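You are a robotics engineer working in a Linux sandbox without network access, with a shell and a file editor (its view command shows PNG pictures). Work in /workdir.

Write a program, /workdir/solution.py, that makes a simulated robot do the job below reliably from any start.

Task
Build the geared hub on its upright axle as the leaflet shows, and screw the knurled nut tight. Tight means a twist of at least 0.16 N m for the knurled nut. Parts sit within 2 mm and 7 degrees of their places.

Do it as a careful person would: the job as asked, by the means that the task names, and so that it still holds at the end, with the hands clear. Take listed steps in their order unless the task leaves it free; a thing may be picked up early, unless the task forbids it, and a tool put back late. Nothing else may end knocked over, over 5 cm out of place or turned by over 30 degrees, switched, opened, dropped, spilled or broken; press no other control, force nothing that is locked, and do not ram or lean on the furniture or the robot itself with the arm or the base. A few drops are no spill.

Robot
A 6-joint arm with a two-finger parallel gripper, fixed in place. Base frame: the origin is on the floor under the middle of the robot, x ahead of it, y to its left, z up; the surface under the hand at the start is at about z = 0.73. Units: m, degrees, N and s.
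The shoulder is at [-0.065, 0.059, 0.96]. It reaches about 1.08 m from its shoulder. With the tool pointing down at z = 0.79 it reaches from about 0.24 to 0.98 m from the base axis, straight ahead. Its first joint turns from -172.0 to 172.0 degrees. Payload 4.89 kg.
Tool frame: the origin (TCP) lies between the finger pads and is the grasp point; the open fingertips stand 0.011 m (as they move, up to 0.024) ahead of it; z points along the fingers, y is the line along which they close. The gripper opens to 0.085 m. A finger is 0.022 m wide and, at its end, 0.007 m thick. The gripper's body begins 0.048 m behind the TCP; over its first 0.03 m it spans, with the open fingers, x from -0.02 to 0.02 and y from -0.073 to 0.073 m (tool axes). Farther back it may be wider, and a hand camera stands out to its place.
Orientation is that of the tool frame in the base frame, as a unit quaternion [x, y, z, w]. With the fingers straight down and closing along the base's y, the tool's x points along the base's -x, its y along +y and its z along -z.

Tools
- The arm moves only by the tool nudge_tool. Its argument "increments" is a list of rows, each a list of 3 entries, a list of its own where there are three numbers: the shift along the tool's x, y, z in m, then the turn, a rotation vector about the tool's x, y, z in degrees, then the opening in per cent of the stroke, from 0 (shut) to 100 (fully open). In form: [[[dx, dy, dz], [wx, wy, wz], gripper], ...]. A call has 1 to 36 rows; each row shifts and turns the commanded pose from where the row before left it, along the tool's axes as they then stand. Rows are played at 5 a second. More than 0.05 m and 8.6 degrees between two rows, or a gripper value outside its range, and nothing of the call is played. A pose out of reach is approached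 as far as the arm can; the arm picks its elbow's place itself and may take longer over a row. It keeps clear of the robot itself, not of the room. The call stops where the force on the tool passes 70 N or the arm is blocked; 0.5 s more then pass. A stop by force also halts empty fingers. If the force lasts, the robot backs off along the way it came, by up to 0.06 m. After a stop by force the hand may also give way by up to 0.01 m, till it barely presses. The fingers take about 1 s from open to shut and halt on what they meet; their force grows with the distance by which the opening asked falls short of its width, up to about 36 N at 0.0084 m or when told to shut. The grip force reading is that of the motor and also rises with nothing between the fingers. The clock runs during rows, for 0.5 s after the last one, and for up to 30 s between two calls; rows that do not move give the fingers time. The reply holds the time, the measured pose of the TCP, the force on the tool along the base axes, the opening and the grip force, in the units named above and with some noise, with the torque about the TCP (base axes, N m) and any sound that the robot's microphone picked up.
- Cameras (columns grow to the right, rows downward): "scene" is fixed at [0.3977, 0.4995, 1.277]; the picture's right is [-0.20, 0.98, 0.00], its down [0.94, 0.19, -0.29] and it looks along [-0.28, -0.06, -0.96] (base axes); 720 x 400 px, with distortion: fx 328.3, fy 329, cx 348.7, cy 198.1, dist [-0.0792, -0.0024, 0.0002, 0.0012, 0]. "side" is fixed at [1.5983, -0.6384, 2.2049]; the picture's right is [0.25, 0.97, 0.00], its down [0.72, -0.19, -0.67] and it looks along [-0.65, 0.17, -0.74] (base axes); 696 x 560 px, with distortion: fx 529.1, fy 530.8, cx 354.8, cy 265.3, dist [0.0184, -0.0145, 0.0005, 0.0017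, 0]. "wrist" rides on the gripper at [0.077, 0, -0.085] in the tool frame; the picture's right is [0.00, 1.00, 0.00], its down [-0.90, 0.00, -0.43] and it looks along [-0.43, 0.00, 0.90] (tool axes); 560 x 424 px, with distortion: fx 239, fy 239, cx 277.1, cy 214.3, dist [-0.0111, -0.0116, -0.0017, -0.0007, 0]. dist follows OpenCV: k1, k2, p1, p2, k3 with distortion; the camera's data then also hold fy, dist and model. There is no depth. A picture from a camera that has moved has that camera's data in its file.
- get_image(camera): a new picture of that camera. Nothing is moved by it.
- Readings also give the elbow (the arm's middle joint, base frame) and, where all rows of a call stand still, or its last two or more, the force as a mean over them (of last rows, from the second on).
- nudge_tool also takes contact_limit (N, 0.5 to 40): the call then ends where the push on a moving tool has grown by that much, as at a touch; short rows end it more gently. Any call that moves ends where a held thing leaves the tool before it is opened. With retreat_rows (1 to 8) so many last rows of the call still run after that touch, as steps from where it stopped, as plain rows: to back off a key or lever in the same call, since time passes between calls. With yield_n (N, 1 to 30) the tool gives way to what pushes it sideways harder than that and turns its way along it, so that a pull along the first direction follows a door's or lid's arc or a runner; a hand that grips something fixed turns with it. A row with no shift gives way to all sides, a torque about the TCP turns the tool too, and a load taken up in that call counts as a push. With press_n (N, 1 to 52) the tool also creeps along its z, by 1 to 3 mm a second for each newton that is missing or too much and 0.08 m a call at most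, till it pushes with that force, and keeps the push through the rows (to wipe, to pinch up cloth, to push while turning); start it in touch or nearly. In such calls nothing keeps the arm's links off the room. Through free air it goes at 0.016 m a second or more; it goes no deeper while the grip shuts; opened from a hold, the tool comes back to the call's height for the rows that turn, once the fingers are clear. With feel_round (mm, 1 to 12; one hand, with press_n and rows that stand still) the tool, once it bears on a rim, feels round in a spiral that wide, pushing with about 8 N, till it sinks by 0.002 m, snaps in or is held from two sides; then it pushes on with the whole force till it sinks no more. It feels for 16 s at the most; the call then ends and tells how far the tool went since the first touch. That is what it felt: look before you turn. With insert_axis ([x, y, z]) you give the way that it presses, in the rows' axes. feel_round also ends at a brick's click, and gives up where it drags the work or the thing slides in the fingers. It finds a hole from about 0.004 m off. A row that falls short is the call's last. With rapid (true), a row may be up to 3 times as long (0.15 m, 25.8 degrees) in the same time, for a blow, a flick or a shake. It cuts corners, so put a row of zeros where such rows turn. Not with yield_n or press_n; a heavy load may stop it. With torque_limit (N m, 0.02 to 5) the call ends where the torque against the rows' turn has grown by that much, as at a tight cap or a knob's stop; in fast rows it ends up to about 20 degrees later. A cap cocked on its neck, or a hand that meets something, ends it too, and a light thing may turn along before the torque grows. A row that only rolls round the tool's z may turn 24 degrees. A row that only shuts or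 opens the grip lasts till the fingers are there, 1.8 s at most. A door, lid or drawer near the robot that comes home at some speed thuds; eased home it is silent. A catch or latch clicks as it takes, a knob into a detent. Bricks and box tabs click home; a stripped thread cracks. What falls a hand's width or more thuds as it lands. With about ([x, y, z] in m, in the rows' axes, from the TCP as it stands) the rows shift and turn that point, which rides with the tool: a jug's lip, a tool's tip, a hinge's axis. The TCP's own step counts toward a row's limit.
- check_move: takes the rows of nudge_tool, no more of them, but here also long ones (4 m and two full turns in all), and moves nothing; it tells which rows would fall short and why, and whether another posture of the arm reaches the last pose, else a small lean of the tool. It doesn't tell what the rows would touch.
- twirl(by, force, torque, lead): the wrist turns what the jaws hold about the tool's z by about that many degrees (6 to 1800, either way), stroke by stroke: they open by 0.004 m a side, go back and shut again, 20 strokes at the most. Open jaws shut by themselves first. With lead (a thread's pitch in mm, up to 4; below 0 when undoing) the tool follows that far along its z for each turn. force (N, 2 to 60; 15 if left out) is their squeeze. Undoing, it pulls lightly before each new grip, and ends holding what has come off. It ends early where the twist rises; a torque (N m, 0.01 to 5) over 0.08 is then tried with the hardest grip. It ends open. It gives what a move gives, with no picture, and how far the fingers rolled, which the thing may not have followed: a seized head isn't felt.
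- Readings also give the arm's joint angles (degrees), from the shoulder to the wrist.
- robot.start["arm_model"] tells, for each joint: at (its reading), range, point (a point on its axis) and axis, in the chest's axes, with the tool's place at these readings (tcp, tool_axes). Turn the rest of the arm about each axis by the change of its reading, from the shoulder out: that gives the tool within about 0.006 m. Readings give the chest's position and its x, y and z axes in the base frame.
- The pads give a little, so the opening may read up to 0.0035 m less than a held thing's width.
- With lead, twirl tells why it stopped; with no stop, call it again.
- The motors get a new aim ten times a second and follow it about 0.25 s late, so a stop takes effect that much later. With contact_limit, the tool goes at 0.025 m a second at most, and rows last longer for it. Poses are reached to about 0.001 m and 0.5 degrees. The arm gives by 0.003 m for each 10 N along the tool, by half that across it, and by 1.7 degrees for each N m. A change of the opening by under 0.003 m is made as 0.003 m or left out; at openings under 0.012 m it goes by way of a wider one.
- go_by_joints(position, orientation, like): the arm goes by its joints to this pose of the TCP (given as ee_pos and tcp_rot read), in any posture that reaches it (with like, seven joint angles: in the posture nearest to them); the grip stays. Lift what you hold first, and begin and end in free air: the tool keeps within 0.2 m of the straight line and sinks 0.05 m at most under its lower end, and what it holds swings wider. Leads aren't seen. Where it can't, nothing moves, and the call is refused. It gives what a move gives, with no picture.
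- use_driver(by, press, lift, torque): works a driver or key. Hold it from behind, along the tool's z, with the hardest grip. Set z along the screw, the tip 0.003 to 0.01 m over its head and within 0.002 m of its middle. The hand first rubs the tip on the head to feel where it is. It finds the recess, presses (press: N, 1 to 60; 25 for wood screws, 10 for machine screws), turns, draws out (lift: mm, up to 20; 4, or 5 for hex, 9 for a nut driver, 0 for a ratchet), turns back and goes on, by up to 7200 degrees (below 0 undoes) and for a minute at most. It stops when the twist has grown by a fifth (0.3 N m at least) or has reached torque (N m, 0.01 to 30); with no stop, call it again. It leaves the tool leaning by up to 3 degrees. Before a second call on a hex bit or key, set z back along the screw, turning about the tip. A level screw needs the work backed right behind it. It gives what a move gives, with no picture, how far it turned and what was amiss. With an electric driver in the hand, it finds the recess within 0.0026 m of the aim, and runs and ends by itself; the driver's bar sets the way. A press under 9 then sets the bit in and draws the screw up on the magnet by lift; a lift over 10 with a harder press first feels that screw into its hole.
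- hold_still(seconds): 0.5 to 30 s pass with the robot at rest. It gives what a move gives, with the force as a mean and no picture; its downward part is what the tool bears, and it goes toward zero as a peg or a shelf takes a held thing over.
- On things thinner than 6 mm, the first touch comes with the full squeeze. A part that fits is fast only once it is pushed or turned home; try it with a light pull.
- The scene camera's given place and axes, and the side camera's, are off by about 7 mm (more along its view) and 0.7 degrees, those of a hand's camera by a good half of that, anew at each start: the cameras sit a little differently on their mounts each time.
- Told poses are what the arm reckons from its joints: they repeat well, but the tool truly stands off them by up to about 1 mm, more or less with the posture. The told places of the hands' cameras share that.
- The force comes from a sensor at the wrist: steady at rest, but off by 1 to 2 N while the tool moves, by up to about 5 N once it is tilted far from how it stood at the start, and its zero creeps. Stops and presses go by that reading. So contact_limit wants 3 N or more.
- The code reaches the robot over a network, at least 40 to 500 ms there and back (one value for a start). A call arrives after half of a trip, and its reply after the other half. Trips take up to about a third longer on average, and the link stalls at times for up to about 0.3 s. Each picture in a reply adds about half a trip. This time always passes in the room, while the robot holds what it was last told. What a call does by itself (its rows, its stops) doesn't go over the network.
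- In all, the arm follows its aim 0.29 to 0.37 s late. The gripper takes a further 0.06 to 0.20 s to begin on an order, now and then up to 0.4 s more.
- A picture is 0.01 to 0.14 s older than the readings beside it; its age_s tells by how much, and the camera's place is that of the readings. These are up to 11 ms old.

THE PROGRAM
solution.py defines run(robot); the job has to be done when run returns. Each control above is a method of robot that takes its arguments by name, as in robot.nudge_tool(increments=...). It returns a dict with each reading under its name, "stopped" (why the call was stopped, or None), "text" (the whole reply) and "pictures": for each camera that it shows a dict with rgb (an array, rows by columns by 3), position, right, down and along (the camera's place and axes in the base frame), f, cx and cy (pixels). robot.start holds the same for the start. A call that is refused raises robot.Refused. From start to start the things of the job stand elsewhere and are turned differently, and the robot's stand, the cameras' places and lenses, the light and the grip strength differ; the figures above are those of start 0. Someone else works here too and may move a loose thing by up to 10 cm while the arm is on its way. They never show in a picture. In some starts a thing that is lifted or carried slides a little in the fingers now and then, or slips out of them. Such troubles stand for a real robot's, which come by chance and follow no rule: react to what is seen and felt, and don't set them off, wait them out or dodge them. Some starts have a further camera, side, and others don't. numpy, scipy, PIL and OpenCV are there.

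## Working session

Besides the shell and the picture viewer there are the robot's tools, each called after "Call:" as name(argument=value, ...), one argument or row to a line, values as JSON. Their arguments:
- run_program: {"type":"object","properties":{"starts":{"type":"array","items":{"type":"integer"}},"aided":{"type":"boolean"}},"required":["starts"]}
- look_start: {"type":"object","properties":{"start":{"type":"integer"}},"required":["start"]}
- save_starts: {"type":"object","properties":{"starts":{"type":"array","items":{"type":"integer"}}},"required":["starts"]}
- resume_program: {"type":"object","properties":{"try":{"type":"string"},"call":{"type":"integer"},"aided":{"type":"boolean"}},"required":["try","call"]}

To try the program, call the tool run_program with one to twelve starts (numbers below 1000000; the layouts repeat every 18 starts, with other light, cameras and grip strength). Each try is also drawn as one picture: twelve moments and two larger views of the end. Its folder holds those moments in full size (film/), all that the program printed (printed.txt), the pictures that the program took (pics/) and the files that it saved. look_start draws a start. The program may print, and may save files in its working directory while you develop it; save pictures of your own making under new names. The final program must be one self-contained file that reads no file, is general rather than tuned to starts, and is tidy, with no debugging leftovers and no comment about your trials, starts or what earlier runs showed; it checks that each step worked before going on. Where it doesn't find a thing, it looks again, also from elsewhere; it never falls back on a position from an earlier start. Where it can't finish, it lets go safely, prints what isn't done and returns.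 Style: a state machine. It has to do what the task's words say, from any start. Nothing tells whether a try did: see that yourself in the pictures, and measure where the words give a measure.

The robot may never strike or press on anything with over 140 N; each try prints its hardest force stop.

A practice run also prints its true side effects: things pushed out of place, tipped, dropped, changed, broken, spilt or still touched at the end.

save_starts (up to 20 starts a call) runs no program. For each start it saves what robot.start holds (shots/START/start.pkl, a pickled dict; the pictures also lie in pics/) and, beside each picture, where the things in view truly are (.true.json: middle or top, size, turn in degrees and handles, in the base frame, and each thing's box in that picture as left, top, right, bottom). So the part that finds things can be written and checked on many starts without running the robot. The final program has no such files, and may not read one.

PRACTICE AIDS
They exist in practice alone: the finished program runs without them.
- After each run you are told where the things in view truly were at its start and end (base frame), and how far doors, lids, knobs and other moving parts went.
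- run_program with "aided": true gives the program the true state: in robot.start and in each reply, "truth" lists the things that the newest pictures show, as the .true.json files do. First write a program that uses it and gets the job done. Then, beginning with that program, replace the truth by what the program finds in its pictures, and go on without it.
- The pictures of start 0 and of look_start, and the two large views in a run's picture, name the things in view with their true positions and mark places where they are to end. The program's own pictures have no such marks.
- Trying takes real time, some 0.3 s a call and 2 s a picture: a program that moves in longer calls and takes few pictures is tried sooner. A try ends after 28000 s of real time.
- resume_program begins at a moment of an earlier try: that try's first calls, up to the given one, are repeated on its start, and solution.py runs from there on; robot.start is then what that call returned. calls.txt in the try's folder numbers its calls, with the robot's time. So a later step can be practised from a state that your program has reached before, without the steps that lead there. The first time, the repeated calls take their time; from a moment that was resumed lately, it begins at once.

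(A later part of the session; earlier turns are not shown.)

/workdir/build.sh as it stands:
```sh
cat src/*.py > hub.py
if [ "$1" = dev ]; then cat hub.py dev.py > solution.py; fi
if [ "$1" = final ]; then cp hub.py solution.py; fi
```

```bash
cd /workdir && cut -c1-200 runs/030_start9/log.txt | grep -v "^      view" | head -90
```

```text
LOCATE step 4 planet pin call 295
      #296 t442 r6 [125.39, -51.1, 69.21] [-229.9, -0.0] w85.1 F [0.1, -0.7, -0.2] Mz 0.03 
      #297 t443 r1 [125.25, -51.1, 69.21] [-229.9, -0.1] w85.1 F [0.1, -0.8, -0.2] Mz 0.03 
      #299 t446 r12 [125.18, -51.03, 69.42] [49.9, -0.0] w85.1 F [0.6, -0.6, 0.0] Mz 0.04 
      #300 t448 r1 [125.18, -51.03, 69.42] [49.9, -0.0] w85.1 F [0.6, -0.8, -0.1] Mz 0.04 
  located planet pin [125.76, -51.28, 2.35] lean 90.0 spin 34.7 score 0.63 TRUE [125.5, -51.5, 1.8] tilt 90 yaw 215
  cpu 0.2
GRASP step 4 planet pin call 301
      #302 t452 r13 [116.16, -37.86, 53.82] [-235.3, -54.8] w85.1 F [3.1, -0.3, 1.2] Mz -0.22 
      #303 t454 r2 [116.23, -37.93, 53.82] [-235.2, -54.9] w13.1 F [2.9, -0.5, 1.0] Mz -0.19 
      #304 t455 r1 [116.23, -37.93, 53.82] [-235.2, -54.9] w13.1 F [3.2, -0.4, 1.2] Mz -0.22 
  climb [-1.3, -0.63, -1.84] score 0.64 TRUE [125.5, -51.5, 1.8] tilt 90 yaw 215
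      #306 t457 r5 conta=5.0 [116.3, -37.71, 32.82] [-235.3, -54.8] w13.1 F [2.6, 0.1, 0.8] Mz -0.16 
      #307 t458 r2 conta=5.0 [116.72, -38.42, 30.42] [-235.2, -54.9] w13.1 F [2.7, 0.4, 0.7] Mz -0.19 
      #308 t459 r2 conta=5.0 [116.51, -38.35, 27.62] [-235.3, -54.8] w13.1 F [2.9, -0.5, 1.1] Mz -0.17 
      #309 t460 r2 conta=5.0 [116.09, -37.64, 23.82] [-235.2, -54.9] w13.1 F [3.0, 0.1, 1.6] Mz -0.22 
      #310 t461 r1 conta=3.5 [116.3, -37.57, 22.62] [-235.2, -55.0] w13.1 F [2.8, 0.7, 1.8] Mz -0.23 stopped in row 1: TOUCH
      #311 t462 r1 [116.3, -37.57, 22.72] [-235.2, -54.9] w13.1 F [3.3, 0.7, 1.1] Mz -0.28 
      #312 t464 r2 [116.3, -37.57, 22.72] [-235.3, -54.9] w4.8 F [2.9, 0.5, 1.6] Mz -0.25 
      #313 t465 r3 [116.09, -37.64, 48.62] [-235.2, -54.9] w4.8 F [3.0, -0.4, 0.4] Mz -0.21 
  held [-7.09, 0.0, 25.34] level tilt 35.1
  cpu 0.6
SET_DOWN step 4 planet pin call 313
      #314 t469 r13 [146.64, -36.99, 50.02] [-235.3, 35.1] w4.8 F [-0.6, -1.4, -0.7] Mz -0.11 
      #315 t470 r1 conta=5.0 [146.42, -37.06, 48.92] [-235.2, 35.1] w4.8 F [-0.5, -1.1, -0.8] Mz -0.08 
      #316 t471 r2 conta=5.0 [146.35, -36.99, 45.92] [-235.2, 35.1] w4.8 F [-0.4, -0.9, -0.5] Mz -0.06 
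      #317 t472 r2 conta=5.0 [147.27, -36.35, 42.22] [-235.3, 35.1] w4.8 F [0.4, -1.1, -0.4] Mz -0.01 
      #318 t473 r2 conta=5.0 [146.07, -36.85, 40.22] [-235.3, 35.1] w4.8 F [0.4, -0.9, -1.2] Mz -0.01 
      #319 t475 r3 conta=5.0 [146.5, -36.7, 28.52] [-235.2, 35.1] w4.8 F [0.1, -1.5, 0.3] Mz -0.01 
      #320 t476 r2 [146.57, -36.78, 28.32] [-235.1, 35.1] w12.9 F [0.7, -1.4, -0.7] Mz -0.01 
      #321 t478 r3 [146.42, -36.92, 58.32] [-235.1, 35.1] w12.9 F [-0.0, -0.6, -1.1] Mz -0.04 
  cpu 0.1
LOCATE step 4 planet pin call 321
      #322 t478 r1 [146.42, -36.92, 58.22] [-235.1, 35.1] w12.9 F [-0.2, -0.8, -1.3] Mz -0.06 
      #323 t481 r2 [146.42, -36.92, 58.22] [-235.1, 35.1] w85.1 F [0.1, -0.7, -1.2] Mz -0.04 
      #324 t483 r6 [135.0, -19.64, 78.92] [-230.3, -0.1] w85.1 F [0.8, -1.2, -1.1] Mz 0.01 
      #325 t484 r1 [135.0, -19.78, 78.72] [-230.3, -0.1] w85.1 F [1.1, -1.2, -1.1] Mz 0.01 
      #327 t487 r11 [134.86, -19.64, 78.82] [49.9, -0.1] w85.1 F [1.0, -0.7, -0.8] Mz 0.02 
      #328 t488 r1 [134.86, -19.64, 78.82] [50.1, -0.1] w85.1 F [0.9, -0.9, -0.9] Mz 0.01 
  located planet pin [134.99, -19.25, 11.94] lean 0.0 spin 0.0 score 0.65 TRUE [135.5, -20.4, 11.8] tilt 0 yaw -130
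  cpu 0.2
GRASP step 4 planet pin call 329
      #330 t490 r6 [134.91, -26.79, 69.02] [89.9, -0.1] w85.1 F [0.3, -0.3, 0.0] Mz 0.01 
      #331 t492 r2 [134.84, -26.86, 69.02] [89.8, -0.1] w12.9 F [0.3, -0.6, 0.2] Mz 0.01 
      #332 t493 r1 [134.84, -26.86, 69.02] [89.9, -0.2] w12.9 F [0.1, -0.3, -0.1] Mz 0.01 
  climb [0.79, 0.5, 0.0] score 0.45 TRUE [135.5, -20.4, 11.8] tilt 0 yaw -130
      #334 t495 r5 conta=5.0 [135.13, -26.29, 48.22] [89.9, 0.2] w12.9 F [0.8, -1.5, 0.4] Mz 0.02 
      #335 t496 r2 conta=5.0 [134.84, -26.29, 44.62] [89.9, 0.2] w12.9 F [0.8, -1.8, 0.1] Mz 0.03 
      #336 t498 r2 conta=5.0 [135.13, -26.29, 41.92] [89.8, 0.2] w12.9 F [0.6, -0.9, -0.2] Mz 0.03 
      #337 t499 r2 conta=5.0 [135.27, -26.29, 39.42] [89.9, 0.2] w12.9 F [0.8, -1.1, 0.2] Mz 0.02 
      #338 t500 r2 [135.2, -26.37, 39.42] [-269.7, 0.2] w4.8 F [0.9, -0.9, 0.1] Mz 0.03 
      #339 t502 r3 [135.2, -26.51, 64.02] [-269.6, 0.2] w4.8 F [0.5, -0.6, -0.5] Mz 0.0 
  held [-7.04, 0.0, 27.5] level tilt 0.1
  cpu 0.1
CARRY step 4 planet pin call 339
      #340 t508 r26 [0.23, 24.36, 164.22] [-90.6, 0.4] w4.8 F [0.9, -1.3, -0.1] Mz 0.02 
      #341 t509 r1 [0.3, 24.29, 164.32] [-91.1, 0.4] w4.8 F [0.8, -1.4, -0.1] Mz 0.01 
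  slide [0.0, 0.07] at [0.1, 17.1, 136.9] TRUE [-0.2, 18.0, 137.8] tilt 0 yaw 49
  cpu 0.1
INSERT step 4 planet pin call 342
      #343 t513 r14 conta=5.0 [0.58, 22.73, 97.52] [-90.5, 0.1] w4.8 F [0.5, -0.9, -0.5] Mz 0.03 
      #344 t514 r2 conta=5.0 [0.3, 22.88, 94.02] [-90.5, 0.0] w4.8 F [0.7, -0.7, -0.1] Mz 0.03 
      #345 t515 r2 conta=5.0 [0.44, 22.88, 91.22] [-90.5, 0.0] w4.8 F [0.6, -0.8, 0.7] Mz 0.02 
      #346 t516 r2 conta=5.0 [0.58, 23.02, 88.72] [-90.5, 0.0] w4.8 F [0.2, -0.4, -0.1] Mz 0.02 
      #347 t518 r3 conta=5.0 [0.51, 22.8, 78.32] [-90.5, 0.0] w4.8 F [1.3, -1.3, 0.2] Mz 0.01 stopped in row 3: TOUCH
      #348 t519 r2 [0.51, 22.8, 78.32] [-90.5, 0.0] w12.9 F [0.8, -1.1, -0.2] Mz 0.01 
  cpu 0.0
VERIFY step 4 planet pin call 348
      #349 t520 r2 [0.01, 22.31, 120.32] [-90.5, 0.0] w12.9 F [1.2, -0.8, -0.5] Mz 0.01 
      #350 t522 r2 [0.01, 22.31, 120.62] [-90.5, 0.0] w84.9 F [1.3, -0.6, -0.3] Mz 0.02 
      #351 t524 r2 [0.0, 15.81, 118.62] [-90.1, -0.3] w84.9 F [1.0, -1.0, 0.1] Mz 0.01 
      #352 t525 r1 [-0.07, 15.73, 118.52] [-90.1, -0.3] w84.9 F [0.7, -1.0, 0.0] Mz 0.01 
      #354 t528 r12 [0.14, 15.53, 118.12] [-9.7, 0.2] w84.9 F [0.4, -1.1, -0.4] Mz 0.01 
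      #355 t529 r1 [0.14, 15.53, 118.02] [-9.9, 0.2] w84.9 F [-0.0, -1.3, -0.2] Mz 0.01 
  over planet pin [-0.22, 16.36, 51.78] lean 3.3 spin -0.1 score 0.57 off [-0.37, 0.66, 0.78] TRUE [-0.2, 16.6, 50.8] tilt 0 yaw 49
  carrier -0.1 TRUE [0.5, 0.3, 39.8] tilt 0 yaw -90
  cpu 0.2
LOCATE step 5 planet pin call 356
      #357 t532 r9 [124.98, -125.34, 78.71] [50.1, -0.1] w84.9 F [0.5, -1.3, -0.8] Mz 0.02 
      #358 t533 r1 [124.98, -125.2, 78.61] [50.1, -0.1] w84.9 F [0.5, -1.5, -1.2] Mz 0.02 
      #360 t536 r11 [124.98, -125.06, 78.62] [-229.8, -0.1] w84.9 F [0.8, -0.4, -0.5] Mz 0.0 
      #361 t537 r1 [124.98, -125.06, 78.62] [-229.9, -0.1] w84.9 F [0.5, -0.5, -0.8] Mz 0.01 
  located planet pin [124.68, -125.05, 11.98] lean 0.1 spin 0.0 score 0.56 TRUE [125.4, -125.0, 11.8] tilt 0 yaw -0
  cpu 0.2
GRASP step 5 planet pin call 362
      #363 t540 r7 [124.83, -131.98, 69.52] [89.8, 0.4] w84.9 F [1.1, -0.7, -0.6] Mz 0.02 
      #364 t542 r2 [124.83, -131.84, 69.62] [89.9, 0.4] w12.9 F [1.1, -0.9, -0.9] Mz 0.01 
      #365 t543 r1 [124.83, -131.84, 69.62] [89.9, 0.4] w12.9 F [1.1, -0.8, -0.6] Mz 0.02 
  climb [0.8, -0.06, -0.01] score 0.42 TRUE [125.4, -125.0, 11.8] tilt 0 yaw -0
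      #367 t545 r5 conta=5.0 [125.12, -131.7, 48.02] [89.9, 0.0] w12.9 F [1.0, -0.9, 0.1] Mz 0.02 
```

```bash
cd /workdir && export OMP_NUM_THREADS=1 OPENBLAS_NUM_THREADS=1 && cat t_sur.py t_h.py; ls data
```

```text
# survey benchmark: score of the true place against the best false one, others taken away
from tl import *
from multiprocessing import Pool
cv2.setNumThreads(1)
def load(s):
    if isinstance(s,int):
        V=[dv(s,os.path.basename(f)[:-4]) for f in sorted(glob.glob(f'data/{s}/sur*.pkl'))]; T=truths(s); T=[(n,p,t) for n,p,y,t in T]
    else:
        V=[rv(s,n) for n,st,_ in index(s) if st=='SURVEY'][:12]; T=[]
        for v in V:
            for n,p,t,y in v.truth:
                if n in KIND and not any(m==n and length(p-q)<6 for m,q,_ in T): T.append((n,p,t))
    return V,T
def job(s):
    V,T=load(s); out=[]; taken=[]
    for kind in TELLING_ORDER:
        t0=time.time(); C=candidates(kind,V,WORK_AREA,2.0,kind.count+2,taken); dt=time.time()-t0
        mine=[(p,t) for n,p,t in T if n==kind.name]
        good=[max([c.score for c in C if length(c.pose.p-p)<7],default=0) for p,t in mine] if kind is not PIN else []
        bad=[c for c in C if not any(length(c.pose.p-p)<7 for p,t in mine)]
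        out.append((s,kind.name+('*' if kind is PIN else ''),good,[t for p,t in mine],bad[0].score if bad else 0,(bad[0].pose.p.round().tolist(),round(bad[0].pose.lean)) if bad else None,dt))
        if kind is not PIN: taken+=[max([c for c in C if length(c.pose.p-p)<7]+[Part(kind,Pose(p))],key=lambda c:c.score) for p,t in mine]
    return out
if __name__=='__main__':
    S=[int(a) if a.isdigit() else a for a in sys.argv[1:]]
    R=sum(Pool(2).map(job,S,1),[])
    for nm in dict.fromkeys(r[1] for r in R):
        A=[r for r in R if r[1]==nm]; G=sum([r[2] for r in A],[]) or [0]
        print('%-14s'%nm,'true',np.percentile(G,[0,10,50,100]).round(2),'false',np.percentile([r[4] for r in A],[50,90,100]).round(2),'t %.1f'%np.mean([r[6] for r in A]))
        for r in A:
            if (r[2] and min(r[2])<max(r[4]+.1,.36)) or (not r[2] and r[4]>.3): print('      ',r[0],np.round(r[2],2),r[3],'%.2f'%r[4],r[5])
from tl import *
import resource
class R: Refused=KeyError
run=sys.argv[1]; r=R(); r.start=ld('shots/0/start.pkl'); job=Job(r)
V=[rv(run,n) for n,st,step in index(run) if st=='SURVEY'][:12]
for k in TELLING_ORDER:
    t0=time.time(); n=len(job.loose); job.take_stock([k],V,WORK_AREA); print('%.1fs'%(time.time()-t0),resource.getrusage(0).ru_maxrss//1024,'MB',k.name,[(p.pose.p.round().tolist(),round(p.pose.lean),round(float(p.score),2)) for p in job.loose[n:]],flush=True)
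0
1
10
11
12
13
14
15
16
17
2
3
4
5
6
7
8
9
```

```bash
cd /workdir && export OMP_NUM_THREADS=1 OPENBLAS_NUM_THREADS=1 && time python t_sur.py $(ls runs | grep -E '^02[89]_')
```

```text
hub shell      true [0.   0.73 0.79 0.82] false [0.   0.07 0.3 ] t 0.5
       029_start3 [0] [0] 0.00 None
red bearing    true [0.   0.72 0.8  0.91] false [0. 0. 0.] t 0.5
       029_start3 [0] [0] 0.00 None
blue bearing   true [0.55 0.77 0.9  0.96] false [0. 0. 0.] t 0.3
planet cage    true [0.   0.66 0.86 0.92] false [0.45 0.48 0.51] t 0.4
       029_start3 [0] [0] 0.47 ([-138.0, -29.0, 7.0], 0)
gear ring      true [0.   0.62 0.83 0.89] false [0.   0.09 0.23] t 0.4
       029_start3 [0] [0] 0.23 ([-134.0, -34.0, 12.0], 0)
cage plate     true [0.86 0.87 0.89 0.91] false [0.   0.31 0.38] t 0.7
dust cover     true [0.82 0.82 0.84 0.85] false [0.48 0.5  0.51] t 0.9
knurled nut    true [0.45 0.79 0.87 0.91] false [0.37 0.43 0.45] t 2.9
       028_start2 [0.45] [47] 0.37 ([-130.0, 70.0, 5.0], 0)
axle sleeve    true [0.81 0.82 0.85 0.87] false [0.62 0.66 0.7 ] t 2.7
cross clutch   true [0.   0.69 0.71 0.73] false [0.43 0.57 0.72] t 0.7
       029_start3 [0] [0] 0.72 ([-141.0, 66.0, 4.0], 0)
planet gear    true [0.35 0.57 0.7  0.81] false [0.17 0.24 0.29] t 1.0
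       029_start9 [0.78 0.8  0.35 0.68] [0, 0, 90, 0] 0.18 ([-36.0, -159.0, 5.0], 0)
planet pin     true [0.5  0.55 0.59 0.64] false [0.   0.24 0.28] t 0.6
planet pin*    true [0. 0. 0. 0.] false [0.26 0.44 0.53] t 1.2
       028_start0 [] [0, 0, 0, 0] 0.39 ([21.0, -165.0, 2.0], 90)
       028_start13 [] [0, 0, 0, 0] 0.41 ([250.0, 144.0, -10.0], 90)
       028_start2 [] [0, 0, 0, 0] 0.31 ([313.0, -183.0, -10.0], 90)
       029_start1 [] [0, 0, 0, 0] 0.53 ([43.0, -156.0, 2.0], 90)
       029_start11 [] [0, 0, 0, 0] 0.45 ([-146.0, 165.0, -10.0], 90)
       029_start3 [] [0, 0, 0, 0] 0.34 ([254.0, 139.0, -10.0], 90)
       029_start6 [] [0, 0, 0, 0] 0.42 ([-200.0, -186.0, -10.0], 90)
real	1m50.468s
user	3m30.336s
sys	0m2.431s
```

```bash
cd /workdir && sh build.sh dev && python -c "import solution"
```

```text
(no output)
```

Call:
run_program(
  starts=[1,2,3,5,6,27,14,16],
  aided=true,
)

```text
start 1: the program ran to its end; ended at 1471 s after 872 calls; force stops 0; side effects: none; picture: runs/031_start1/film.png
truly, at the start (base frame, m): red bearing middle [0.175, 0.695, 0.753], turned 0.0 degrees; planet cage middle [0.337, 0.681, 0.749], turned 99.0 degrees; planet pin middle [0.43, 0.685, 0.754], turned 0.0 degrees; planet gear middle [0.636, 0.622, 0.735], turned -176.0 degrees; planet pin middle [0.48, 0.685, 0.754], turned 0.0 degrees; planet gear middle [0.426, 0.811, 0.747], turned 166.0 degrees; planet pin middle [0.53, 0.685, 0.754], turned 0.0 degrees; cage plate middle [0.175, 0.785, 0.753], turned 0.0 degrees; gear ring middle [0.061, 0.7, 0.754], turned 117.0 degrees; cross clutch middle [0.175, 0.88, 0.753], turned 0.0 degrees; hub shell middle [0.038, 0.882, 0.769], turned -78.0 degrees; blue bearing middle [0.25, 0.899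, 0.746], turned -125.0 degrees; dust cover middle [0.505, 0.84, 0.753], turned 0.0 degrees; axle sleeve middle [0.605, 0.786, 0.746], turned -9.0 degrees; knurled nut middle [0.408, 0.929, 0.747], turned -57.0 degrees; hub gear parts board middle [0.305, 0.79, 0.741], turned 0.0 degrees
truly, at the end (base frame, m): red bearing middle [0.305, 0.81, 0.771], turned 60.0 degrees; planet cage middle [0.306, 0.81, 0.782], turned 180.0 degrees; cage plate middle [0.306, 0.811, 0.802], turned -1.0 degrees; gear ring middle [0.305, 0.81, 0.791], turned 119.0 degrees; cross clutch middle [0.306, 0.81, 0.809], turned 0.0 degrees; hub shell middle [0.305, 0.811, 0.799], turned -78.0 degrees; blue bearing middle [0.305, 0.81, 0.826], turned -126.0 degrees; dust cover middle [0.305, 0.81, 0.832], turned -8.0 degrees; axle sleeve middle [0.305, 0.81, 0.84], turned -53.0 degrees; knurled nut middle [0.305, 0.81, 0.849], turned -38.0 degrees; hub axle middle [0.305, 0.81, 0.799], turned 0.0 degrees; hub gear parts board middle [0.305, 0.79, 0.741], turned 0.0 degrees; hub gear leaflet middle [0.252, 1.093, 0.863], turned -2.0 degrees
The red bearing is in place.
The planet cage is in place.
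The planet pin is in place.
The planet pin is in place.
The planet pin is in place.
The planet pin is in place.
The planet gear is in place.
The planet gear is in place.
The planet gear is in place.
The planet gear is in place.
The cage plate is in place.
The gear ring is in place.
The cross clutch is in place.
The hub shell is in place.
The blue bearing is in place.
The dust cover is in place.
The axle sleeve is in place.
The knurled nut is in place.
The hub is built and its nut is tight.

start 2: the program ran to its end; ended at 1199 s after 763 calls; force stops 0; side effects: none; picture: runs/031_start2/film.png
truly, at the start (base frame, m): red bearing middle [0.075, 0.595, 0.753], turned 0.0 degrees; planet cage middle [0.15, 0.588, 0.749], turned 126.0 degrees; planet gear middle [0.394, 0.637, 0.747], turned 50.0 degrees; planet gear middle [0.44, 0.616, 0.747], turned -14.0 degrees; planet gear middle [0.319, 0.733, 0.747], turned 99.0 degrees; planet gear middle [0.575, 0.612, 0.747], turned 129.0 degrees; cage plate middle [0.075, 0.685, 0.753], turned 0.0 degrees; gear ring middle [-0.009, 0.655, 0.754], turned -84.0 degrees; cross clutch middle [0.075, 0.78, 0.753], turned 0.0 degrees; hub shell middle [-0.071, 0.779, 0.769], turned -4.0 degrees; blue bearing middle [0.483, 0.557, 0.746], turned -90.0 degrees; dust cover middle [0.405, 0.74, 0.753], turned 0.0 degrees; axle sleeve middle [0.537, 0.667, 0.746], turned -58.0 degrees; knurled nut middle [0.531, 0.529, 0.742], turned 42.0 degrees; hub axle middle [0.205, 0.71, 0.799], turned 0.0 degrees
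truly, at the end (base frame, m): red bearing middle [0.205, 0.71, 0.771], turned -1.0 degrees; planet cage middle [0.205, 0.71, 0.782], turned 89.0 degrees; planet gear middle [0.205, 0.726, 0.794], turned 167.0 degrees; planet gear middle [0.189, 0.71, 0.794], turned 32.0 degrees; cage plate middle [0.205, 0.71, 0.802], turned 0.0 degrees; gear ring middle [0.205, 0.71, 0.791], turned -83.0 degrees; cross clutch middle [0.205, 0.71, 0.809], turned -1.0 degrees; hub shell middle [0.205, 0.71, 0.799], turned -1.0 degrees; blue bearing middle [0.205, 0.71, 0.826], turned -93.0 degrees; dust cover middle [0.205, 0.71, 0.832], turned -5.0 degrees; axle sleeve middle [0.205, 0.71, 0.84], turned -95.0 degrees; knurled nut middle [0.205, 0.71, 0.849], turned 72.0 degrees; hub axle middle [0.205, 0.71, 0.799], turned 0.0 degrees; hub gear parts board middle [0.205, 0.69, 0.741], turned 0.0 degrees; hub gear leaflet middle [0.159, 0.99, 0.863], turned 3.0 degrees
The red bearing is in place.
The planet cage is in place.
The planet pin is in place.
The planet pin is in place.
The planet pin is in place.
The planet pin is in place.
The planet gear is in place.
The planet gear is in place.
The planet gear is in place.
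The planet gear is in place.
The cage plate is in place.
The gear ring is in place.
The cross clutch is in place.
The hub shell is in place.
The blue bearing is in place.
The dust cover is in place.
The axle sleeve is in place.
The knurled nut is in place.
The hub is built and its nut is tight.

start 3: the program ran to its end; ended at 1349 s after 822 calls; force stops 0; side effects: none; picture: runs/031_start3/film.png
truly, at the start (base frame, m): red bearing middle [0.075, 0.595, 0.753], turned 0.0 degrees; planet cage middle [-0.116, 0.582, 0.749], turned 87.0 degrees; planet pin middle [0.33, 0.585, 0.754], turned 0.0 degrees; planet gear middle [0.478, 0.844, 0.747], turned 119.0 degrees; planet pin middle [0.38, 0.585, 0.754], turned 0.0 degrees; planet gear middle [0.358, 0.677, 0.747], turned 34.0 degrees; planet pin middle [0.43, 0.585, 0.754], turned 0.0 degrees; planet gear middle [0.263, 0.553, 0.747], turned -5.0 degrees; planet gear middle [0.536, 0.663, 0.747], turned -44.0 degrees; cage plate middle [0.075, 0.685, 0.753], turned 0.0 degrees; gear ring middle [0.003, 0.608, 0.754], turned 29.0 degrees; cross clutch middle [0.075, 0.78, 0.753], turned 0.0 degrees; hub shell middle [-0.131, 0.709, 0.769], turned -19.0 degrees; blue bearing middle [0.453, 0.521, 0.734], turned -38.0 degrees; dust cover middle [0.405, 0.74, 0.753], turned 0.0 degrees; axle sleeve middle [0.539, 0.807, 0.746], turned 0.0 degrees
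truly, at the end (base frame, m): red bearing middle [0.205, 0.71, 0.771], turned -1.0 degrees; planet cage middle [0.205, 0.71, 0.782], turned 90.0 degrees; cage plate middle [0.206, 0.71, 0.802], turned 1.0 degrees; gear ring middle [0.205, 0.71, 0.791], turned 29.0 degrees; cross clutch middle [0.205, 0.71, 0.809], turned -1.0 degrees; hub shell middle [0.205, 0.71, 0.799], turned -28.0 degrees; blue bearing middle [0.205, 0.71, 0.826], turned -40.0 degrees; dust cover middle [0.205, 0.71, 0.833], turned -7.0 degrees; axle sleeve middle [0.205, 0.71, 0.84], turned -35.0 degrees; knurled nut middle [0.205, 0.71, 0.849], turned -77.0 degrees; hub axle middle [0.205, 0.71, 0.799], turned 0.0 degrees; hub gear parts board middle [0.205, 0.69, 0.741], turned 0.0 degrees; hub gear leaflet middle [0.225, 0.987, 0.863], turned 3.0 degrees
The red bearing is in place.
The planet cage is in place.
The planet pin is in place.
The planet pin is in place.
The planet pin is in place.
The planet pin is in place.
The planet gear is in place.
The planet gear is in place.
The planet gear is in place.
The planet gear is in place.
The cage plate is in place.
The gear ring is in place.
The cross clutch is in place.
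The hub shell is in place.
The blue bearing is in place.
The dust cover is in place.
The axle sleeve is in place.
The knurled nut is in place.
The hub is built and its nut is tight.

start 5: the program ran to its end; ended at 312 s after 207 calls; force stops 0; side effects: none; picture: runs/031_start5/film.png
truly, at the start (base frame, m): red bearing middle [0.075, 0.595, 0.753], turned 0.0 degrees; planet cage middle [-0.018, 0.53, 0.747], turned 107.0 degrees; planet gear middle [0.417, 0.562, 0.747], turned 96.0 degrees; planet gear middle [0.309, 0.525, 0.735], turned -60.0 degrees; planet gear middle [0.592, 0.632, 0.747], turned 52.0 degrees; cage plate middle [0.075, 0.685, 0.753], turned 0.0 degrees; gear ring middle [-0.209, 0.701, 0.75], turned 177.0 degrees; cross clutch middle [0.075, 0.78, 0.753], turned 0.0 degrees; hub shell middle [-0.068, 0.732, 0.769], turned -63.0 degrees; blue bearing middle [0.346, 0.827, 0.746], turned -22.0 degrees; dust cover middle [0.405, 0.74, 0.753], turned 0.0 degrees; axle sleeve middle [0.578, 0.582, 0.746], turned 138.0 degrees; knurled nut middle [0.214, 0.593, 0.747], turned -142.0 degrees; rim plug middle [-0.276, 0.567, 0.752], turned 0.0 degrees; rim plug middle [-0.276, 0.603, 0.752], turned 0.0 degrees; blue nipple driver middle [-0.29, 0.708, 0.796], turned 0.0 degrees
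truly, at the end (base frame, m): red bearing middle [0.206, 0.711, 0.796], turned 4.0 degrees; planet cage middle [-0.018, 0.53, 0.747], turned 107.0 degrees; planet pin middle [0.33, 0.585, 0.754], turned 0.0 degrees; planet gear middle [0.417, 0.562, 0.747], turned 96.0 degrees; planet pin middle [0.38, 0.585, 0.754], turned 0.0 degrees; planet gear middle [0.309, 0.525, 0.735], turned -60.0 degrees; planet pin middle [0.43, 0.585, 0.754], turned 0.0 degrees; planet gear middle [0.268, 0.786, 0.747], turned 105.0 degrees; planet pin middle [0.48, 0.585, 0.754], turned 0.0 degrees; planet gear middle [0.592, 0.632, 0.747], turned 52.0 degrees; cage plate middle [0.075, 0.685, 0.753], turned 0.0 degrees; gear ring middle [-0.209, 0.701, 0.75], turned 177.0 degrees; cross clutch middle [0.075, 0.78, 0.753], turned 0.0 degrees; hub shell middle [-0.068, 0.732, 0.769], turned -63.0 degrees; blue bearing middle [0.346, 0.827, 0.746], turned -22.0 degrees; dust cover middle [0.405, 0.74, 0.753], turned 0.0 degrees
The red bearing slipped out of the fingers.
Giving up: no progress in state SURVEY.
Not fitted: 1 x red bearing, 1 x planet cage, 4 x planet pin, 4 x planet gear, 1 x cage plate, 1 x gear ring, 1 x cross clutch, 1 x hub shell, 1 x blue bearing, 1 x dust cover, 1 x axle sleeve, 1 x knurled nut.
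The nut is not tight.

start 6: the program ran to its end; ended at 1439 s after 861 calls; force stops 0; side effects: none; picture: runs/031_start6/film.png
truly, at the start (base frame, m): red bearing middle [0.125, 0.545, 0.753], turned 0.0 degrees; planet cage middle [-0.049, 0.597, 0.749], turned 45.0 degrees; planet pin middle [0.38, 0.535, 0.754], turned 0.0 degrees; planet gear middle [0.484, 0.754, 0.747], turned -56.0 degrees; planet pin middle [0.43, 0.535, 0.754], turned 0.0 degrees; planet gear middle [0.486, 0.61, 0.747], turned -77.0 degrees; planet pin middle [0.48, 0.535, 0.754], turned 0.0 degrees; planet gear middle [0.268, 0.486, 0.747], turned 118.0 degrees; planet gear middle [0.63, 0.65, 0.747], turned -180.0 degrees; cage plate middle [0.125, 0.635, 0.753], turned 0.0 degrees; gear ring middle [0.091, 0.477, 0.752], turned 98.0 degrees; cross clutch middle [0.125, 0.73, 0.753], turned 0.0 degrees; hub shell middle [-0.12, 0.743, 0.769], turned -178.0 degrees; blue bearing middle [0.366, 0.474, 0.74], turned 65.0 degrees; dust cover middle [0.455, 0.69, 0.753], turned 0.0 degrees; axle sleeve middle [0.577, 0.756, 0.746], turned 92.0 degrees
truly, at the end (base frame, m): red bearing middle [0.255, 0.66, 0.771], turned 0.0 degrees; planet cage middle [0.255, 0.66, 0.782], turned -1.0 degrees; planet gear middle [0.255, 0.644, 0.794], turned -58.0 degrees; planet gear middle [0.272, 0.66, 0.794], turned 11.0 degrees; planet gear middle [0.239, 0.66, 0.794], turned 33.0 degrees; cage plate middle [0.255, 0.66, 0.802], turned -1.0 degrees; gear ring middle [0.256, 0.66, 0.791], turned 104.0 degrees; cross clutch middle [0.256, 0.66, 0.809], turned -1.0 degrees; hub shell middle [0.255, 0.66, 0.799], turned 178.0 degrees; blue bearing middle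 [0.256, 0.66, 0.826], turned 65.0 degrees; dust cover middle [0.255, 0.66, 0.832], turned -7.0 degrees; axle sleeve middle [0.255, 0.66, 0.84], turned 22.0 degrees; knurled nut middle [0.255, 0.66, 0.849], turned -47.0 degrees; hub axle middle [0.255, 0.66, 0.799], turned 0.0 degrees; hub gear parts board middle [0.255, 0.64, 0.741], turned 0.0 degrees; hub gear leaflet middle [0.2, 0.951, 0.863], turned -11.0 degrees
The red bearing is in place.
The planet cage is in place.
The planet pin is in place.
The planet pin is in place.
The planet pin is in place.
The planet pin is in place.
The planet gear is in place.
The planet gear is in place.
The planet gear is in place.
The planet gear is in place.
The cage plate is in place.
The gear ring is in place.
The cross clutch is in place.
The hub shell is in place.
The blue bearing is in place.
The dust cover is in place.
The axle sleeve is in place.
The knurled nut is in place.
The hub is built and its nut is tight.

start 27: the program ran to its end; ended at 1637 s after 893 calls; force stops 0; side effects: none; picture: runs/031_start27/film.png
truly, at the start (base frame, m): red bearing middle [0.438, 0.474, 0.753], turned -45.0 degrees; planet cage middle [0.363, 0.498, 0.749], turned -140.0 degrees; planet gear middle [0.721, 0.539, 0.747], turned -153.0 degrees; planet gear middle [0.769, 0.445, 0.747], turned -152.0 degrees; planet gear middle [0.478, 0.338, 0.738], turned 135.0 degrees; planet gear middle [0.786, 0.13, 0.747], turned 91.0 degrees; cage plate middle [0.502, 0.537, 0.753], turned -45.0 degrees; gear ring middle [0.404, 0.407, 0.75], turned -73.0 degrees; cross clutch middle [0.569, 0.605, 0.753], turned -45.0 degrees; hub shell middle [0.399, 0.762, 0.769], turned -135.0 degrees; blue bearing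 middle [0.838, 0.38, 0.746], turned 6.0 degrees; dust cover middle [0.774, 0.343, 0.753], turned -45.0 degrees; axle sleeve middle [0.809, 0.157, 0.746], turned -115.0 degrees; knurled nut middle [0.672, 0.273, 0.747], turned -50.0 degrees; hub axle middle [0.612, 0.463, 0.799], turned -45.0 degrees; hub gear parts board middle [0.598, 0.449, 0.741], turned -45.0 degrees
truly, at the end (base frame, m): red bearing middle [0.612, 0.463, 0.771], turned -45.0 degrees; planet cage middle [0.612, 0.463, 0.782], turned -137.0 degrees; cage plate middle [0.612, 0.463, 0.802], turned -46.0 degrees; gear ring middle [0.611, 0.463, 0.791], turned -68.0 degrees; cross clutch middle [0.612, 0.463, 0.809], turned -46.0 degrees; hub shell middle [0.612, 0.464, 0.799], turned -124.0 degrees; blue bearing middle [0.612, 0.464, 0.826], turned 3.0 degrees; dust cover middle [0.612, 0.463, 0.832], turned -56.0 degrees; axle sleeve middle [0.612, 0.463, 0.84], turned -146.0 degrees; knurled nut middle [0.612, 0.463, 0.849], turned -33.0 degrees; hub axle middle [0.612, 0.463, 0.799], turned -45.0 degrees; hub gear parts board middle [0.598, 0.449, 0.741], turned -45.0 degrees; hub gear leaflet middle [0.812, 0.674, 0.863], turned -48.0 degrees
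The red bearing is in place.
The planet cage slipped out of the fingers.
The planet cage is in place.
The planet pin is in place.
The planet pin is in place.
The planet pin is in place.
The planet pin is in place.
The planet gear is in place.
The planet gear is in place.
The planet gear is in place.
The planet gear is in place.
The cage plate is in place.
The gear ring is in place.
The cross clutch is in place.
The hub shell is in place.
The blue bearing is in place.
The dust cover is in place.
The axle sleeve is in place.
The knurled nut is in place.
The hub is built and its nut is tight.

start 14: the program ran to its end; ended at 1210 s after 765 calls; force stops 0; side effects: none; picture: runs/031_start14/film.png
truly, at the start (base frame, m): red bearing middle [0.125, 0.595, 0.753], turned 0.0 degrees; planet cage middle [0.055, 0.578, 0.749], turned 41.0 degrees; planet pin middle [0.38, 0.585, 0.754], turned 0.0 degrees; planet gear middle [0.203, 0.797, 0.747], turned -168.0 degrees; planet pin middle [0.43, 0.585, 0.754], turned 0.0 degrees; planet gear middle [0.302, 0.804, 0.747], turned 170.0 degrees; planet pin middle [0.48, 0.585, 0.754], turned 0.0 degrees; planet gear middle [0.46, 0.557, 0.747], turned -74.0 degrees; planet pin middle [0.53, 0.585, 0.754], turned 0.0 degrees; planet gear middle [0.595, 0.57, 0.747], turned -5.0 degrees; cage plate middle [0.125, 0.685, 0.753], turned 0.0 degrees; gear ring middle [0.252, 0.576, 0.754], turned 110.0 degrees; cross clutch middle [0.125, 0.78, 0.753], turned 0.0 degrees; hub shell middle [0.005, 0.674, 0.769], turned 171.0 degrees; blue bearing middle [0.052, 0.805, 0.746], turned -18.0 degrees; dust cover middle [0.455, 0.74, 0.753], turned 0.0 degrees
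truly, at the end (base frame, m): planet cage middle [0.255, 0.71, 0.782], turned -1.0 degrees; cage plate middle [0.256, 0.71, 0.802], turned -1.0 degrees; gear ring middle [0.255, 0.71, 0.791], turned 111.0 degrees; hub shell middle [0.255, 0.71, 0.799], turned 178.0 degrees; dust cover middle [0.255, 0.71, 0.832], turned -9.0 degrees; axle sleeve middle [0.255, 0.71, 0.84], turned -99.0 degrees; knurled nut middle [0.255, 0.71, 0.849], turned 133.0 degrees; hub axle middle [0.255, 0.71, 0.799], turned 0.0 degrees; hub gear parts board middle [0.255, 0.69, 0.741], turned 0.0 degrees; hub gear leaflet middle [0.293, 0.987, 0.863], turned 0.0 degrees
The red bearing is in place.
The planet cage is in place.
The planet pin is in place.
The planet pin is in place.
The planet pin is in place.
The planet pin is in place.
The planet gear is in place.
The planet gear is in place.
The planet gear is in place.
The planet gear is in place.
The cage plate is in place.
The gear ring is in place.
The cross clutch is in place.
The hub shell is in place.
The blue bearing is in place.
The dust cover is in place.
The axle sleeve is in place.
The knurled nut is in place.
The hub is built and its nut is tight.

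start 16: the program ran to its end; ended at 1171 s after 779 calls; force stops 1, the hardest at 70 N; side effects: none; picture: runs/031_start16/film.png
truly, at the start (base frame, m): red bearing middle [0.438, 0.474, 0.753], turned -45.0 degrees; planet cage middle [0.487, 0.721, 0.749], turned 88.0 degrees; planet gear middle [0.442, 0.527, 0.747], turned -58.0 degrees; planet gear middle [0.732, 0.48, 0.747], turned 138.0 degrees; planet gear middle [0.723, 0.521, 0.747], turned 165.0 degrees; planet gear middle [0.888, 0.263, 0.747], turned -136.0 degrees; cage plate middle [0.502, 0.537, 0.753], turned -45.0 degrees; gear ring middle [0.289, 0.622, 0.754], turned 104.0 degrees; cross clutch middle [0.569, 0.605, 0.753], turned -45.0 degrees; hub shell middle [0.329, 0.723, 0.769], turned -62.0 degrees; blue bearing middle [0.769, 0.432, 0.746], turned -39.0 degrees; dust cover middle [0.774, 0.343, 0.753], turned -45.0 degrees; axle sleeve middle [0.905, 0.298, 0.746], turned 80.0 degrees; knurled nut middle [0.811, 0.384, 0.747], turned 64.0 degrees; hub gear parts board middle [0.598, 0.449, 0.741], turned -45.0 degrees; hub axle middle [0.612, 0.463, 0.799], turned -45.0 degrees
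truly, at the end (base frame, m): red bearing middle [0.612, 0.463, 0.771], turned -45.0 degrees; planet cage middle [0.612, 0.464, 0.782], turned 134.0 degrees; planet gear middle [0.623, 0.474, 0.794], turned 34.0 degrees; cage plate middle [0.611, 0.463, 0.802], turned -47.0 degrees; gear ring middle [0.612, 0.463, 0.791], turned 105.0 degrees; cross clutch middle [0.612, 0.463, 0.809], turned -45.0 degrees; hub shell middle [0.612, 0.463, 0.799], turned -46.0 degrees; blue bearing middle [0.612, 0.463, 0.826], turned -43.0 degrees; dust cover middle [0.612, 0.463, 0.832], turned -53.0 degrees; axle sleeve middle [0.612, 0.463, 0.84], turned -8.0 degrees; knurled nut middle [0.612, 0.463, 0.849], turned 83.0 degrees; hub axle middle [0.612, 0.463, 0.799], turned -45.0 degrees; hub gear parts board middle [0.598, 0.449, 0.741], turned -45.0 degrees; hub gear leaflet middle [0.755, 0.713, 0.863], turned -46.0 degrees
A move failed: stopped in row 3: the force on the tool passed its limit at 70 N (the readings are from after the stop); the commanded pose is now the measured one
The red bearing is in place.
The planet cage is in place.
The planet pin is in place.
The planet pin is in place.
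The planet pin is in place.
The planet pin is in place.
The planet gear is in place.
The planet gear is in place.
The planet gear is in place.
The planet gear is in place.
The cage plate is in place.
The gear ring is in place.
The cross clutch is in place.
The hub shell is in place.
The blue bearing is in place.
The dust cover is in place.
The axle sleeve is in place.
The knurled nut is in place.
The hub is built and its nut is tight.
```

```bash
cd /workdir; grep -vE '^      view|^  loose' runs/031_start5/log.txt | awk '/^GRASP/{f=1} f' | head -60 | cut -c1-220; echo ......; grep -n -B22 -A22 "passed its limit" runs/031_start16/log.txt | grep -v "view" | cut -c1-200
```

```text
GRASP step 0 red bearing call 67
      #68 t96 r7 [-130.27, -110.58, 61.57] [90.0, -24.9] w85.1 F [-0.7, -0.1, 0.5] Mz 0.03 
      #69 t98 r2 [-130.17, -110.58, 61.57] [90.0, -24.9] w42.2 F [-0.8, -0.2, 0.6] Mz 0.03 
      #70 t99 r1 [-130.27, -110.58, 61.57] [90.0, -24.9] w42.2 F [-0.9, -0.0, 0.4] Mz 0.04 
  climb [-0.04, 0.64, -0.02] score 0.74 TRUE [-130.2, -116.2, 10.8] tilt 0 yaw 0
      #72 t101 r5 conta=5.0 [-129.15, -110.58, 40.17] [90.0, -24.9] w42.2 F [-1.0, -0.2, 1.2] Mz 0.07 
      #73 t102 r2 conta=5.0 [-129.15, -110.58, 37.67] [90.0, -24.9] w42.2 F [-1.0, -0.2, 1.4] Mz 0.07 
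      #74 t103 r2 conta=5.0 [-129.25, -110.58, 34.27] [90.0, -24.9] w42.2 F [-0.7, -0.1, 1.3] Mz 0.04 
      #75 t104 r2 conta=5.0 [-130.25, -110.48, 32.47] [90.0, -24.9] w42.2 F [-0.5, -0.2, 1.0] Mz 0.01 
      #76 t106 r2 [-130.35, -110.38, 32.57] [90.0, -24.9] w30.0 F [-1.0, 0.1, 1.4] Mz 0.03 
      #77 t107 r3 [-130.45, -110.38, 56.87] [90.0, -24.9] w30.0 F [-0.8, -0.0, 0.1] Mz 0.02 
  held [-4.7, 0.0, 21.04] level tilt -24.9
  cpu 0.1
CARRY step 0 red bearing call 77
      #78 t110 r9 [0.06, 4.32, 150.47] [89.9, -24.8] w0.0 F [-0.4, 0.2, 0.5] Mz 0.01 stopped in row 9: the held thing left the tool; the commanded pose is now the measured one
  cpu 0.0
AFTER_DROP step 0 red bearing call 78
      #79 t111 r1 [-0.14, 4.32, 150.47] [89.9, -24.7] w0.0 F [-0.8, 0.2, 0.8] Mz 0.03 
      #80 t113 r2 [-0.14, 4.32, 150.47] [89.9, -24.7] w85.1 F [-0.5, -0.0, 0.7] Mz 0.01 
  dropped at [0.06, 4.32, 150.47]
  cpu 0.0
VERIFY step 0 red bearing call 80
      #81 t115 r7 [-0.03, -0.18, 88.07] [50.1, -0.5] w85.1 F [-0.7, 0.3, 0.4] Mz -0.01 
      #82 t116 r1 [-0.03, -0.18, 88.17] [50.1, -0.5] w85.1 F [-0.8, 0.3, 0.3] Mz -0.01 
      #84 t119 r11 [0.27, -0.38, 88.06] [-230.1, -0.0] w85.1 F [-0.0, 0.2, -0.5] Mz -0.03 
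      #85 t120 r1 [0.27, -0.38, 88.06] [-230.1, -0.0] w85.1 F [0.3, 0.3, -0.2] Mz -0.01 
  over red bearing [0.99, 0.39, 51.61] lean 9.8 spin 0.3 score 0.34 off [0.99, 0.39, 22.11] TRUE [0.6, 0.0, 53.8] tilt 26 yaw 4
  cpu 0.1
SEARCH_NEARBY step 0 red bearing call 86
      #87 t124 r13 [-23.77, 26.08, 125.36] [49.8, -25.0] w85.1 F [-1.0, 0.4, 0.2] Mz 0.04 
      #88 t125 r1 [-23.67, 26.18, 125.56] [49.9, -24.9] w85.1 F [-1.1, 0.1, 0.5] Mz 0.04 
      #90 t127 r6 [-22.67, -44.63, 125.45] [49.9, -24.9] w85.1 F [-1.2, 0.2, 0.7] Mz 0.03 
      #91 t128 r1 [-22.67, -44.53, 125.35] [49.9, -24.9] w85.1 F [-1.0, -0.0, 0.6] Mz 0.01 
      #93 t131 r12 [23.02, -43.66, 126.25] [-229.9, -25.0] w85.1 F [-0.5, 0.2, 1.4] Mz 0.01 
      #94 t132 r1 [23.12, -43.76, 126.15] [-229.9, -25.0] w85.1 F [-0.4, 0.5, 1.5] Mz 0.0 
      #96 t134 r6 [22.84, 66.25, 125.05] [-230.0, -25.0] w85.1 F [-0.2, 0.2, 0.6] Mz 0.0 
      #97 t135 r1 [22.84, 66.25, 125.25] [-229.9, -25.0] w85.1 F [-0.2, 0.2, 0.7] Mz 0.0 
  truth TRUE [0.6, 0.0, 53.8] tilt 26 yaw 4
  cpu 0.3
LOCATE step 0 red bearing call 98
  cpu 0.0
SURVEY step 0 red bearing call 98
      #99 t140 r18 [29.23, -119.95, 144.16] [0.1, -24.9] w85.1 F [-1.2, 0.6, 0.0] Mz 0.02 
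      #100 t141 r1 [29.13, -119.95, 144.06] [0.2, -24.9] w85.1 F [-1.0, 0.4, -0.4] Mz 0.0 
      #102 t143 r6 [-130.98, -119.9, 143.85] [0.2, -24.8] w85.1 F [-0.6, 0.2, -0.3] Mz -0.02 
      #103 t144 r1 [-130.88, -119.9, 143.85] [0.2, -24.9] w85.1 F [-0.5, -0.0, 0.0] Mz -0.04 
      #105 t146 r6 [-286.08, -118.74, 143.95] [-0.3, -24.8] w85.1 F [-0.4, 0.3, -0.3] Mz -0.01 
      #106 t147 r1 [-286.18, -118.74, 143.95] [-0.3, -25.0] w85.1 F [-0.9, 0.3, -0.5] Mz -0.01 
      #108 t150 r8 [-285.91, 89.87, 142.45] [-0.2, -25.3] w85.1 F [-0.3, 0.3, -0.3] Mz -0.01 
      #109 t151 r1 [-285.71, 89.87, 142.65] [-0.2, -25.3] w85.1 F [-0.4, 0.5, -0.4] Mz 0.0 
      #111 t153 r6 [-131.51, 90.21, 144.15] [-0.1, -25.0] w85.1 F [-1.3, 0.2, -0.3] Mz -0.02 
      #112 t154 r1 [-131.42, 90.71, 144.05] [-0.1, -25.0] w85.1 F [-0.8, -0.0, -0.7] Mz -0.02 
      #114 t156 r6 [29.58, 89.86, 144.15] [0.2, -24.8] w85.1 F [-1.1, 0.4, -0.7] Mz 0.0 
      #115 t157 r1 [29.38, 90.06, 144.25] [0.2, -24.8] w85.1 F [-1.1, -0.0, -0.7] Mz -0.03 
      #117 t163 r24 [-29.29, -120.33, 144.15] [-180.0, -25.3] w85.1 F [0.8, 0.6, 0.2] Mz -0.02 
      #118 t164 r1 [-29.29, -120.23, 144.05] [-180.0, -25.3] w85.1 F [0.6, 0.8, 0.5] Mz -0.03 
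      #120 t166 r6 [131.92, -119.77, 143.06] [-180.0, -24.7] w85.1 F [0.2, -0.1, 0.0] Mz 0.02 
      #121 t167 r1 [131.72, -119.67, 142.96] [-180.0, -24.8] w85.1 F [0.5, 0.0, -0.1] Mz 0.02 
      #123 t169 r6 [286.52, -120.33, 143.06] [-180.0, -24.8] w85.1 F [0.1, -0.1, 0.1] Mz 0.02 
      #124 t170 r1 [286.22, -120.23, 143.16] [-180.0, -24.8] w85.1 F [0.2, 0.0, 0.1] Mz 0.01 
......
142-      #102 t131 r3 [-0.04, 0.66, 71.62] [-269.8, 0.5] w20.8 F [-0.8, -0.7, 16.8] Mz 0.02 
143-      #103 t132 r3 [-0.25, 0.31, 69.82] [-269.8, 0.6] w20.8 F [-0.4, 0.4, 16.8] Mz 0.01 
144-      #104 t133 r3 [-0.6, 0.38, 67.02] [-269.8, 0.6] w20.8 F [-0.4, 0.8, 17.2] Mz 0.01 
145-      #105 t134 r2 [-0.89, -0.19, 67.02] [-269.8, 0.1] w20.8 F [-0.4, 0.4, 0.4] Mz 0.0 
146-      #106 t135 r1 [-0.82, -0.54, 79.12] [-269.8, 0.1] w20.8 F [-0.5, -0.1, -0.5] Mz 0.0 
147-      #107 t137 r4 [0.24, 2.78, 94.72] [89.9, -29.9] w20.8 F [0.7, 1.3, -1.5] Mz -0.08 
148-      #108 t138 r2 [0.1, 2.78, 94.22] [89.8, -30.0] w20.8 F [0.8, 1.4, -1.6] Mz -0.09 
149-      #109 t139 r1 conta=5.0 [0.17, 2.71, 91.02] [89.8, -30.2] w20.8 F [0.1, 1.3, -0.9] Mz -0.03 
150-      #110 t140 r2 conta=5.0 [0.1, 2.5, 88.42] [89.8, -30.2] w20.8 F [0.2, 2.1, -0.9] Mz -0.04 
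151-      #111 t141 r2 conta=5.0 [0.24, 2.64, 84.92] [89.8, -30.0] w20.8 F [0.1, 2.3, -0.6] Mz -0.01 
152-      #112 t142 r2 conta=5.0 [0.17, 2.57, 81.92] [89.8, -30.0] w20.8 F [0.5, 2.1, -0.9] Mz -0.04 
153-      #113 t144 r5 conta=5.0 [0.17, 2.43, 69.12] [89.9, -30.1] w20.8 F [1.0, 1.8, -0.7] Mz -0.09 stopped in row 5: TOUCH
154-      #114 t145 r3 [0.17, 2.43, 69.12] [89.8, -30.0] w20.8 F [1.0, 0.7, 3.5] Mz -0.12 
155-      #115 t146 r3 [0.1, 2.5, 69.02] [89.8, -30.0] w20.8 F [0.5, -0.5, 10.2] Mz -0.07 
156-      #116 t147 r3 [0.03, 2.43, 69.02] [89.8, -30.0] w20.8 F [1.7, 0.0, 14.5] Mz -0.08 
157-      #117 t149 r3 [0.31, 2.57, 66.72] [89.9, -29.9] w20.8 F [0.3, 1.1, 16.0] Mz -0.1 
158-      #118 t150 r3 [0.24, 2.5, 64.22] [89.9, -29.9] w20.8 F [0.1, 0.9, 16.2] Mz -0.09 
159-      #119 t151 r3 [0.31, 2.43, 61.92] [89.9, -29.9] w20.8 F [-0.2, 1.6, 15.9] Mz -0.07 
160-      #120 t152 r3 [-0.18, 2.92, 59.22] [89.8, -30.0] w20.8 F [0.9, 0.1, 15.3] Mz -0.07 
161-      #121 t154 r3 [0.1, 2.64, 58.72] [89.9, -29.8] w20.8 F [0.6, 2.4, 20.0] Mz -0.06 
162-      #122 t155 r3 [-0.04, 2.64, 58.62] [89.8, -29.8] w20.8 F [0.3, 1.8, 25.2] Mz -0.09 
163-      #123 t156 r3 [0.03, 2.57, 58.62] [89.7, -29.8] w21.3 F [0.2, 0.4, 30.1] Mz -0.1 
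164:      #124 t157 r3 [0.38, 4.06, 58.82] [89.6, -30.0] w20.8 F [-0.1, 2.2, 3.0] Mz -0.1 stops so far: 1, the hardest at 70 N stopped in row 3: the force on the tool passed its limit at 70 N (the rea
165-  cpu 0.1
166-BACK_OFF step 0 red bearing call 124
167-      #125 t159 r3 [-0.18, 3.07, 87.82] [89.7, -29.9] w20.8 F [0.6, 1.3, -1.7] Mz -0.07 stops so far: 1, the hardest at 70 N
168-  cpu 0.0
169-VERIFY step 0 red bearing call 125
170-      #126 t160 r3 [-0.11, 3.42, 147.22] [89.7, -29.9] w20.8 F [-0.0, 1.8, -1.0] Mz -0.01 stops so far: 1, the hardest at 70 N
171-      #127 t162 r2 [-0.04, 3.35, 147.22] [89.8, -30.0] w85.3 F [0.3, 1.6, -1.0] Mz -0.04 stops so far: 1, the hardest at 70 N
172-      #128 t164 r8 [-0.11, 0.31, 88.12] [49.9, 0.1] w85.3 F [0.1, 0.4, -0.3] Mz 0.02 stops so far: 1, the hardest at 70 N
173-      #129 t165 r1 [-0.04, 0.24, 88.22] [50.0, 0.0] w85.3 F [0.1, 0.5, 0.0] Mz 0.02 stops so far: 1, the hardest at 70 N
175-      #131 t168 r12 [-0.04, 0.23, 88.22] [-229.9, 0.0] w85.3 F [-0.1, 0.3, 0.3] Mz 0.01 stops so far: 1, the hardest at 70 N
176-      #132 t169 r1 [-0.04, 0.23, 88.22] [-229.9, 0.0] w85.3 F [-0.4, 0.5, 0.3] Mz 0.01 stops so far: 1, the hardest at 70 N
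178-  over red bearing [0.21, -0.04, 29.37] lean 1.4 spin 0.0 score 0.76 off [0.21, -0.04, -0.13] TRUE [0.9, -0.4, 29.0] tilt 0 yaw 0
179-  cpu 0.2
180-LOCATE step 1 planet cage call 133
181-      #134 t172 r11 [-271.67, 93.98, 69.03] [-229.9, 0.0] w85.3 F [0.1, 0.8, -0.3] Mz 0.01 stops so far: 1, the hardest at 70 N
182-      #135 t173 r1 [-271.53, 93.98, 69.03] [-229.9, 0.0] w85.3 F [-0.3, 0.6, -0.1] Mz 0.02 stops so far: 1, the hardest at 70 N
184-      #137 t176 r12 [-270.19, 92.92, 68.82] [49.6, -0.2] w85.3 F [-0.5, 0.1, -0.8] Mz 0.02 stops so far: 1, the hardest at 70 N
185-      #138 t177 r1 [-270.26, 92.85, 68.82] [49.8, -0.2] w85.3 F [-0.2, 0.1, -0.8] Mz 0.01 stops so far: 1, the hardest at 70 N
```

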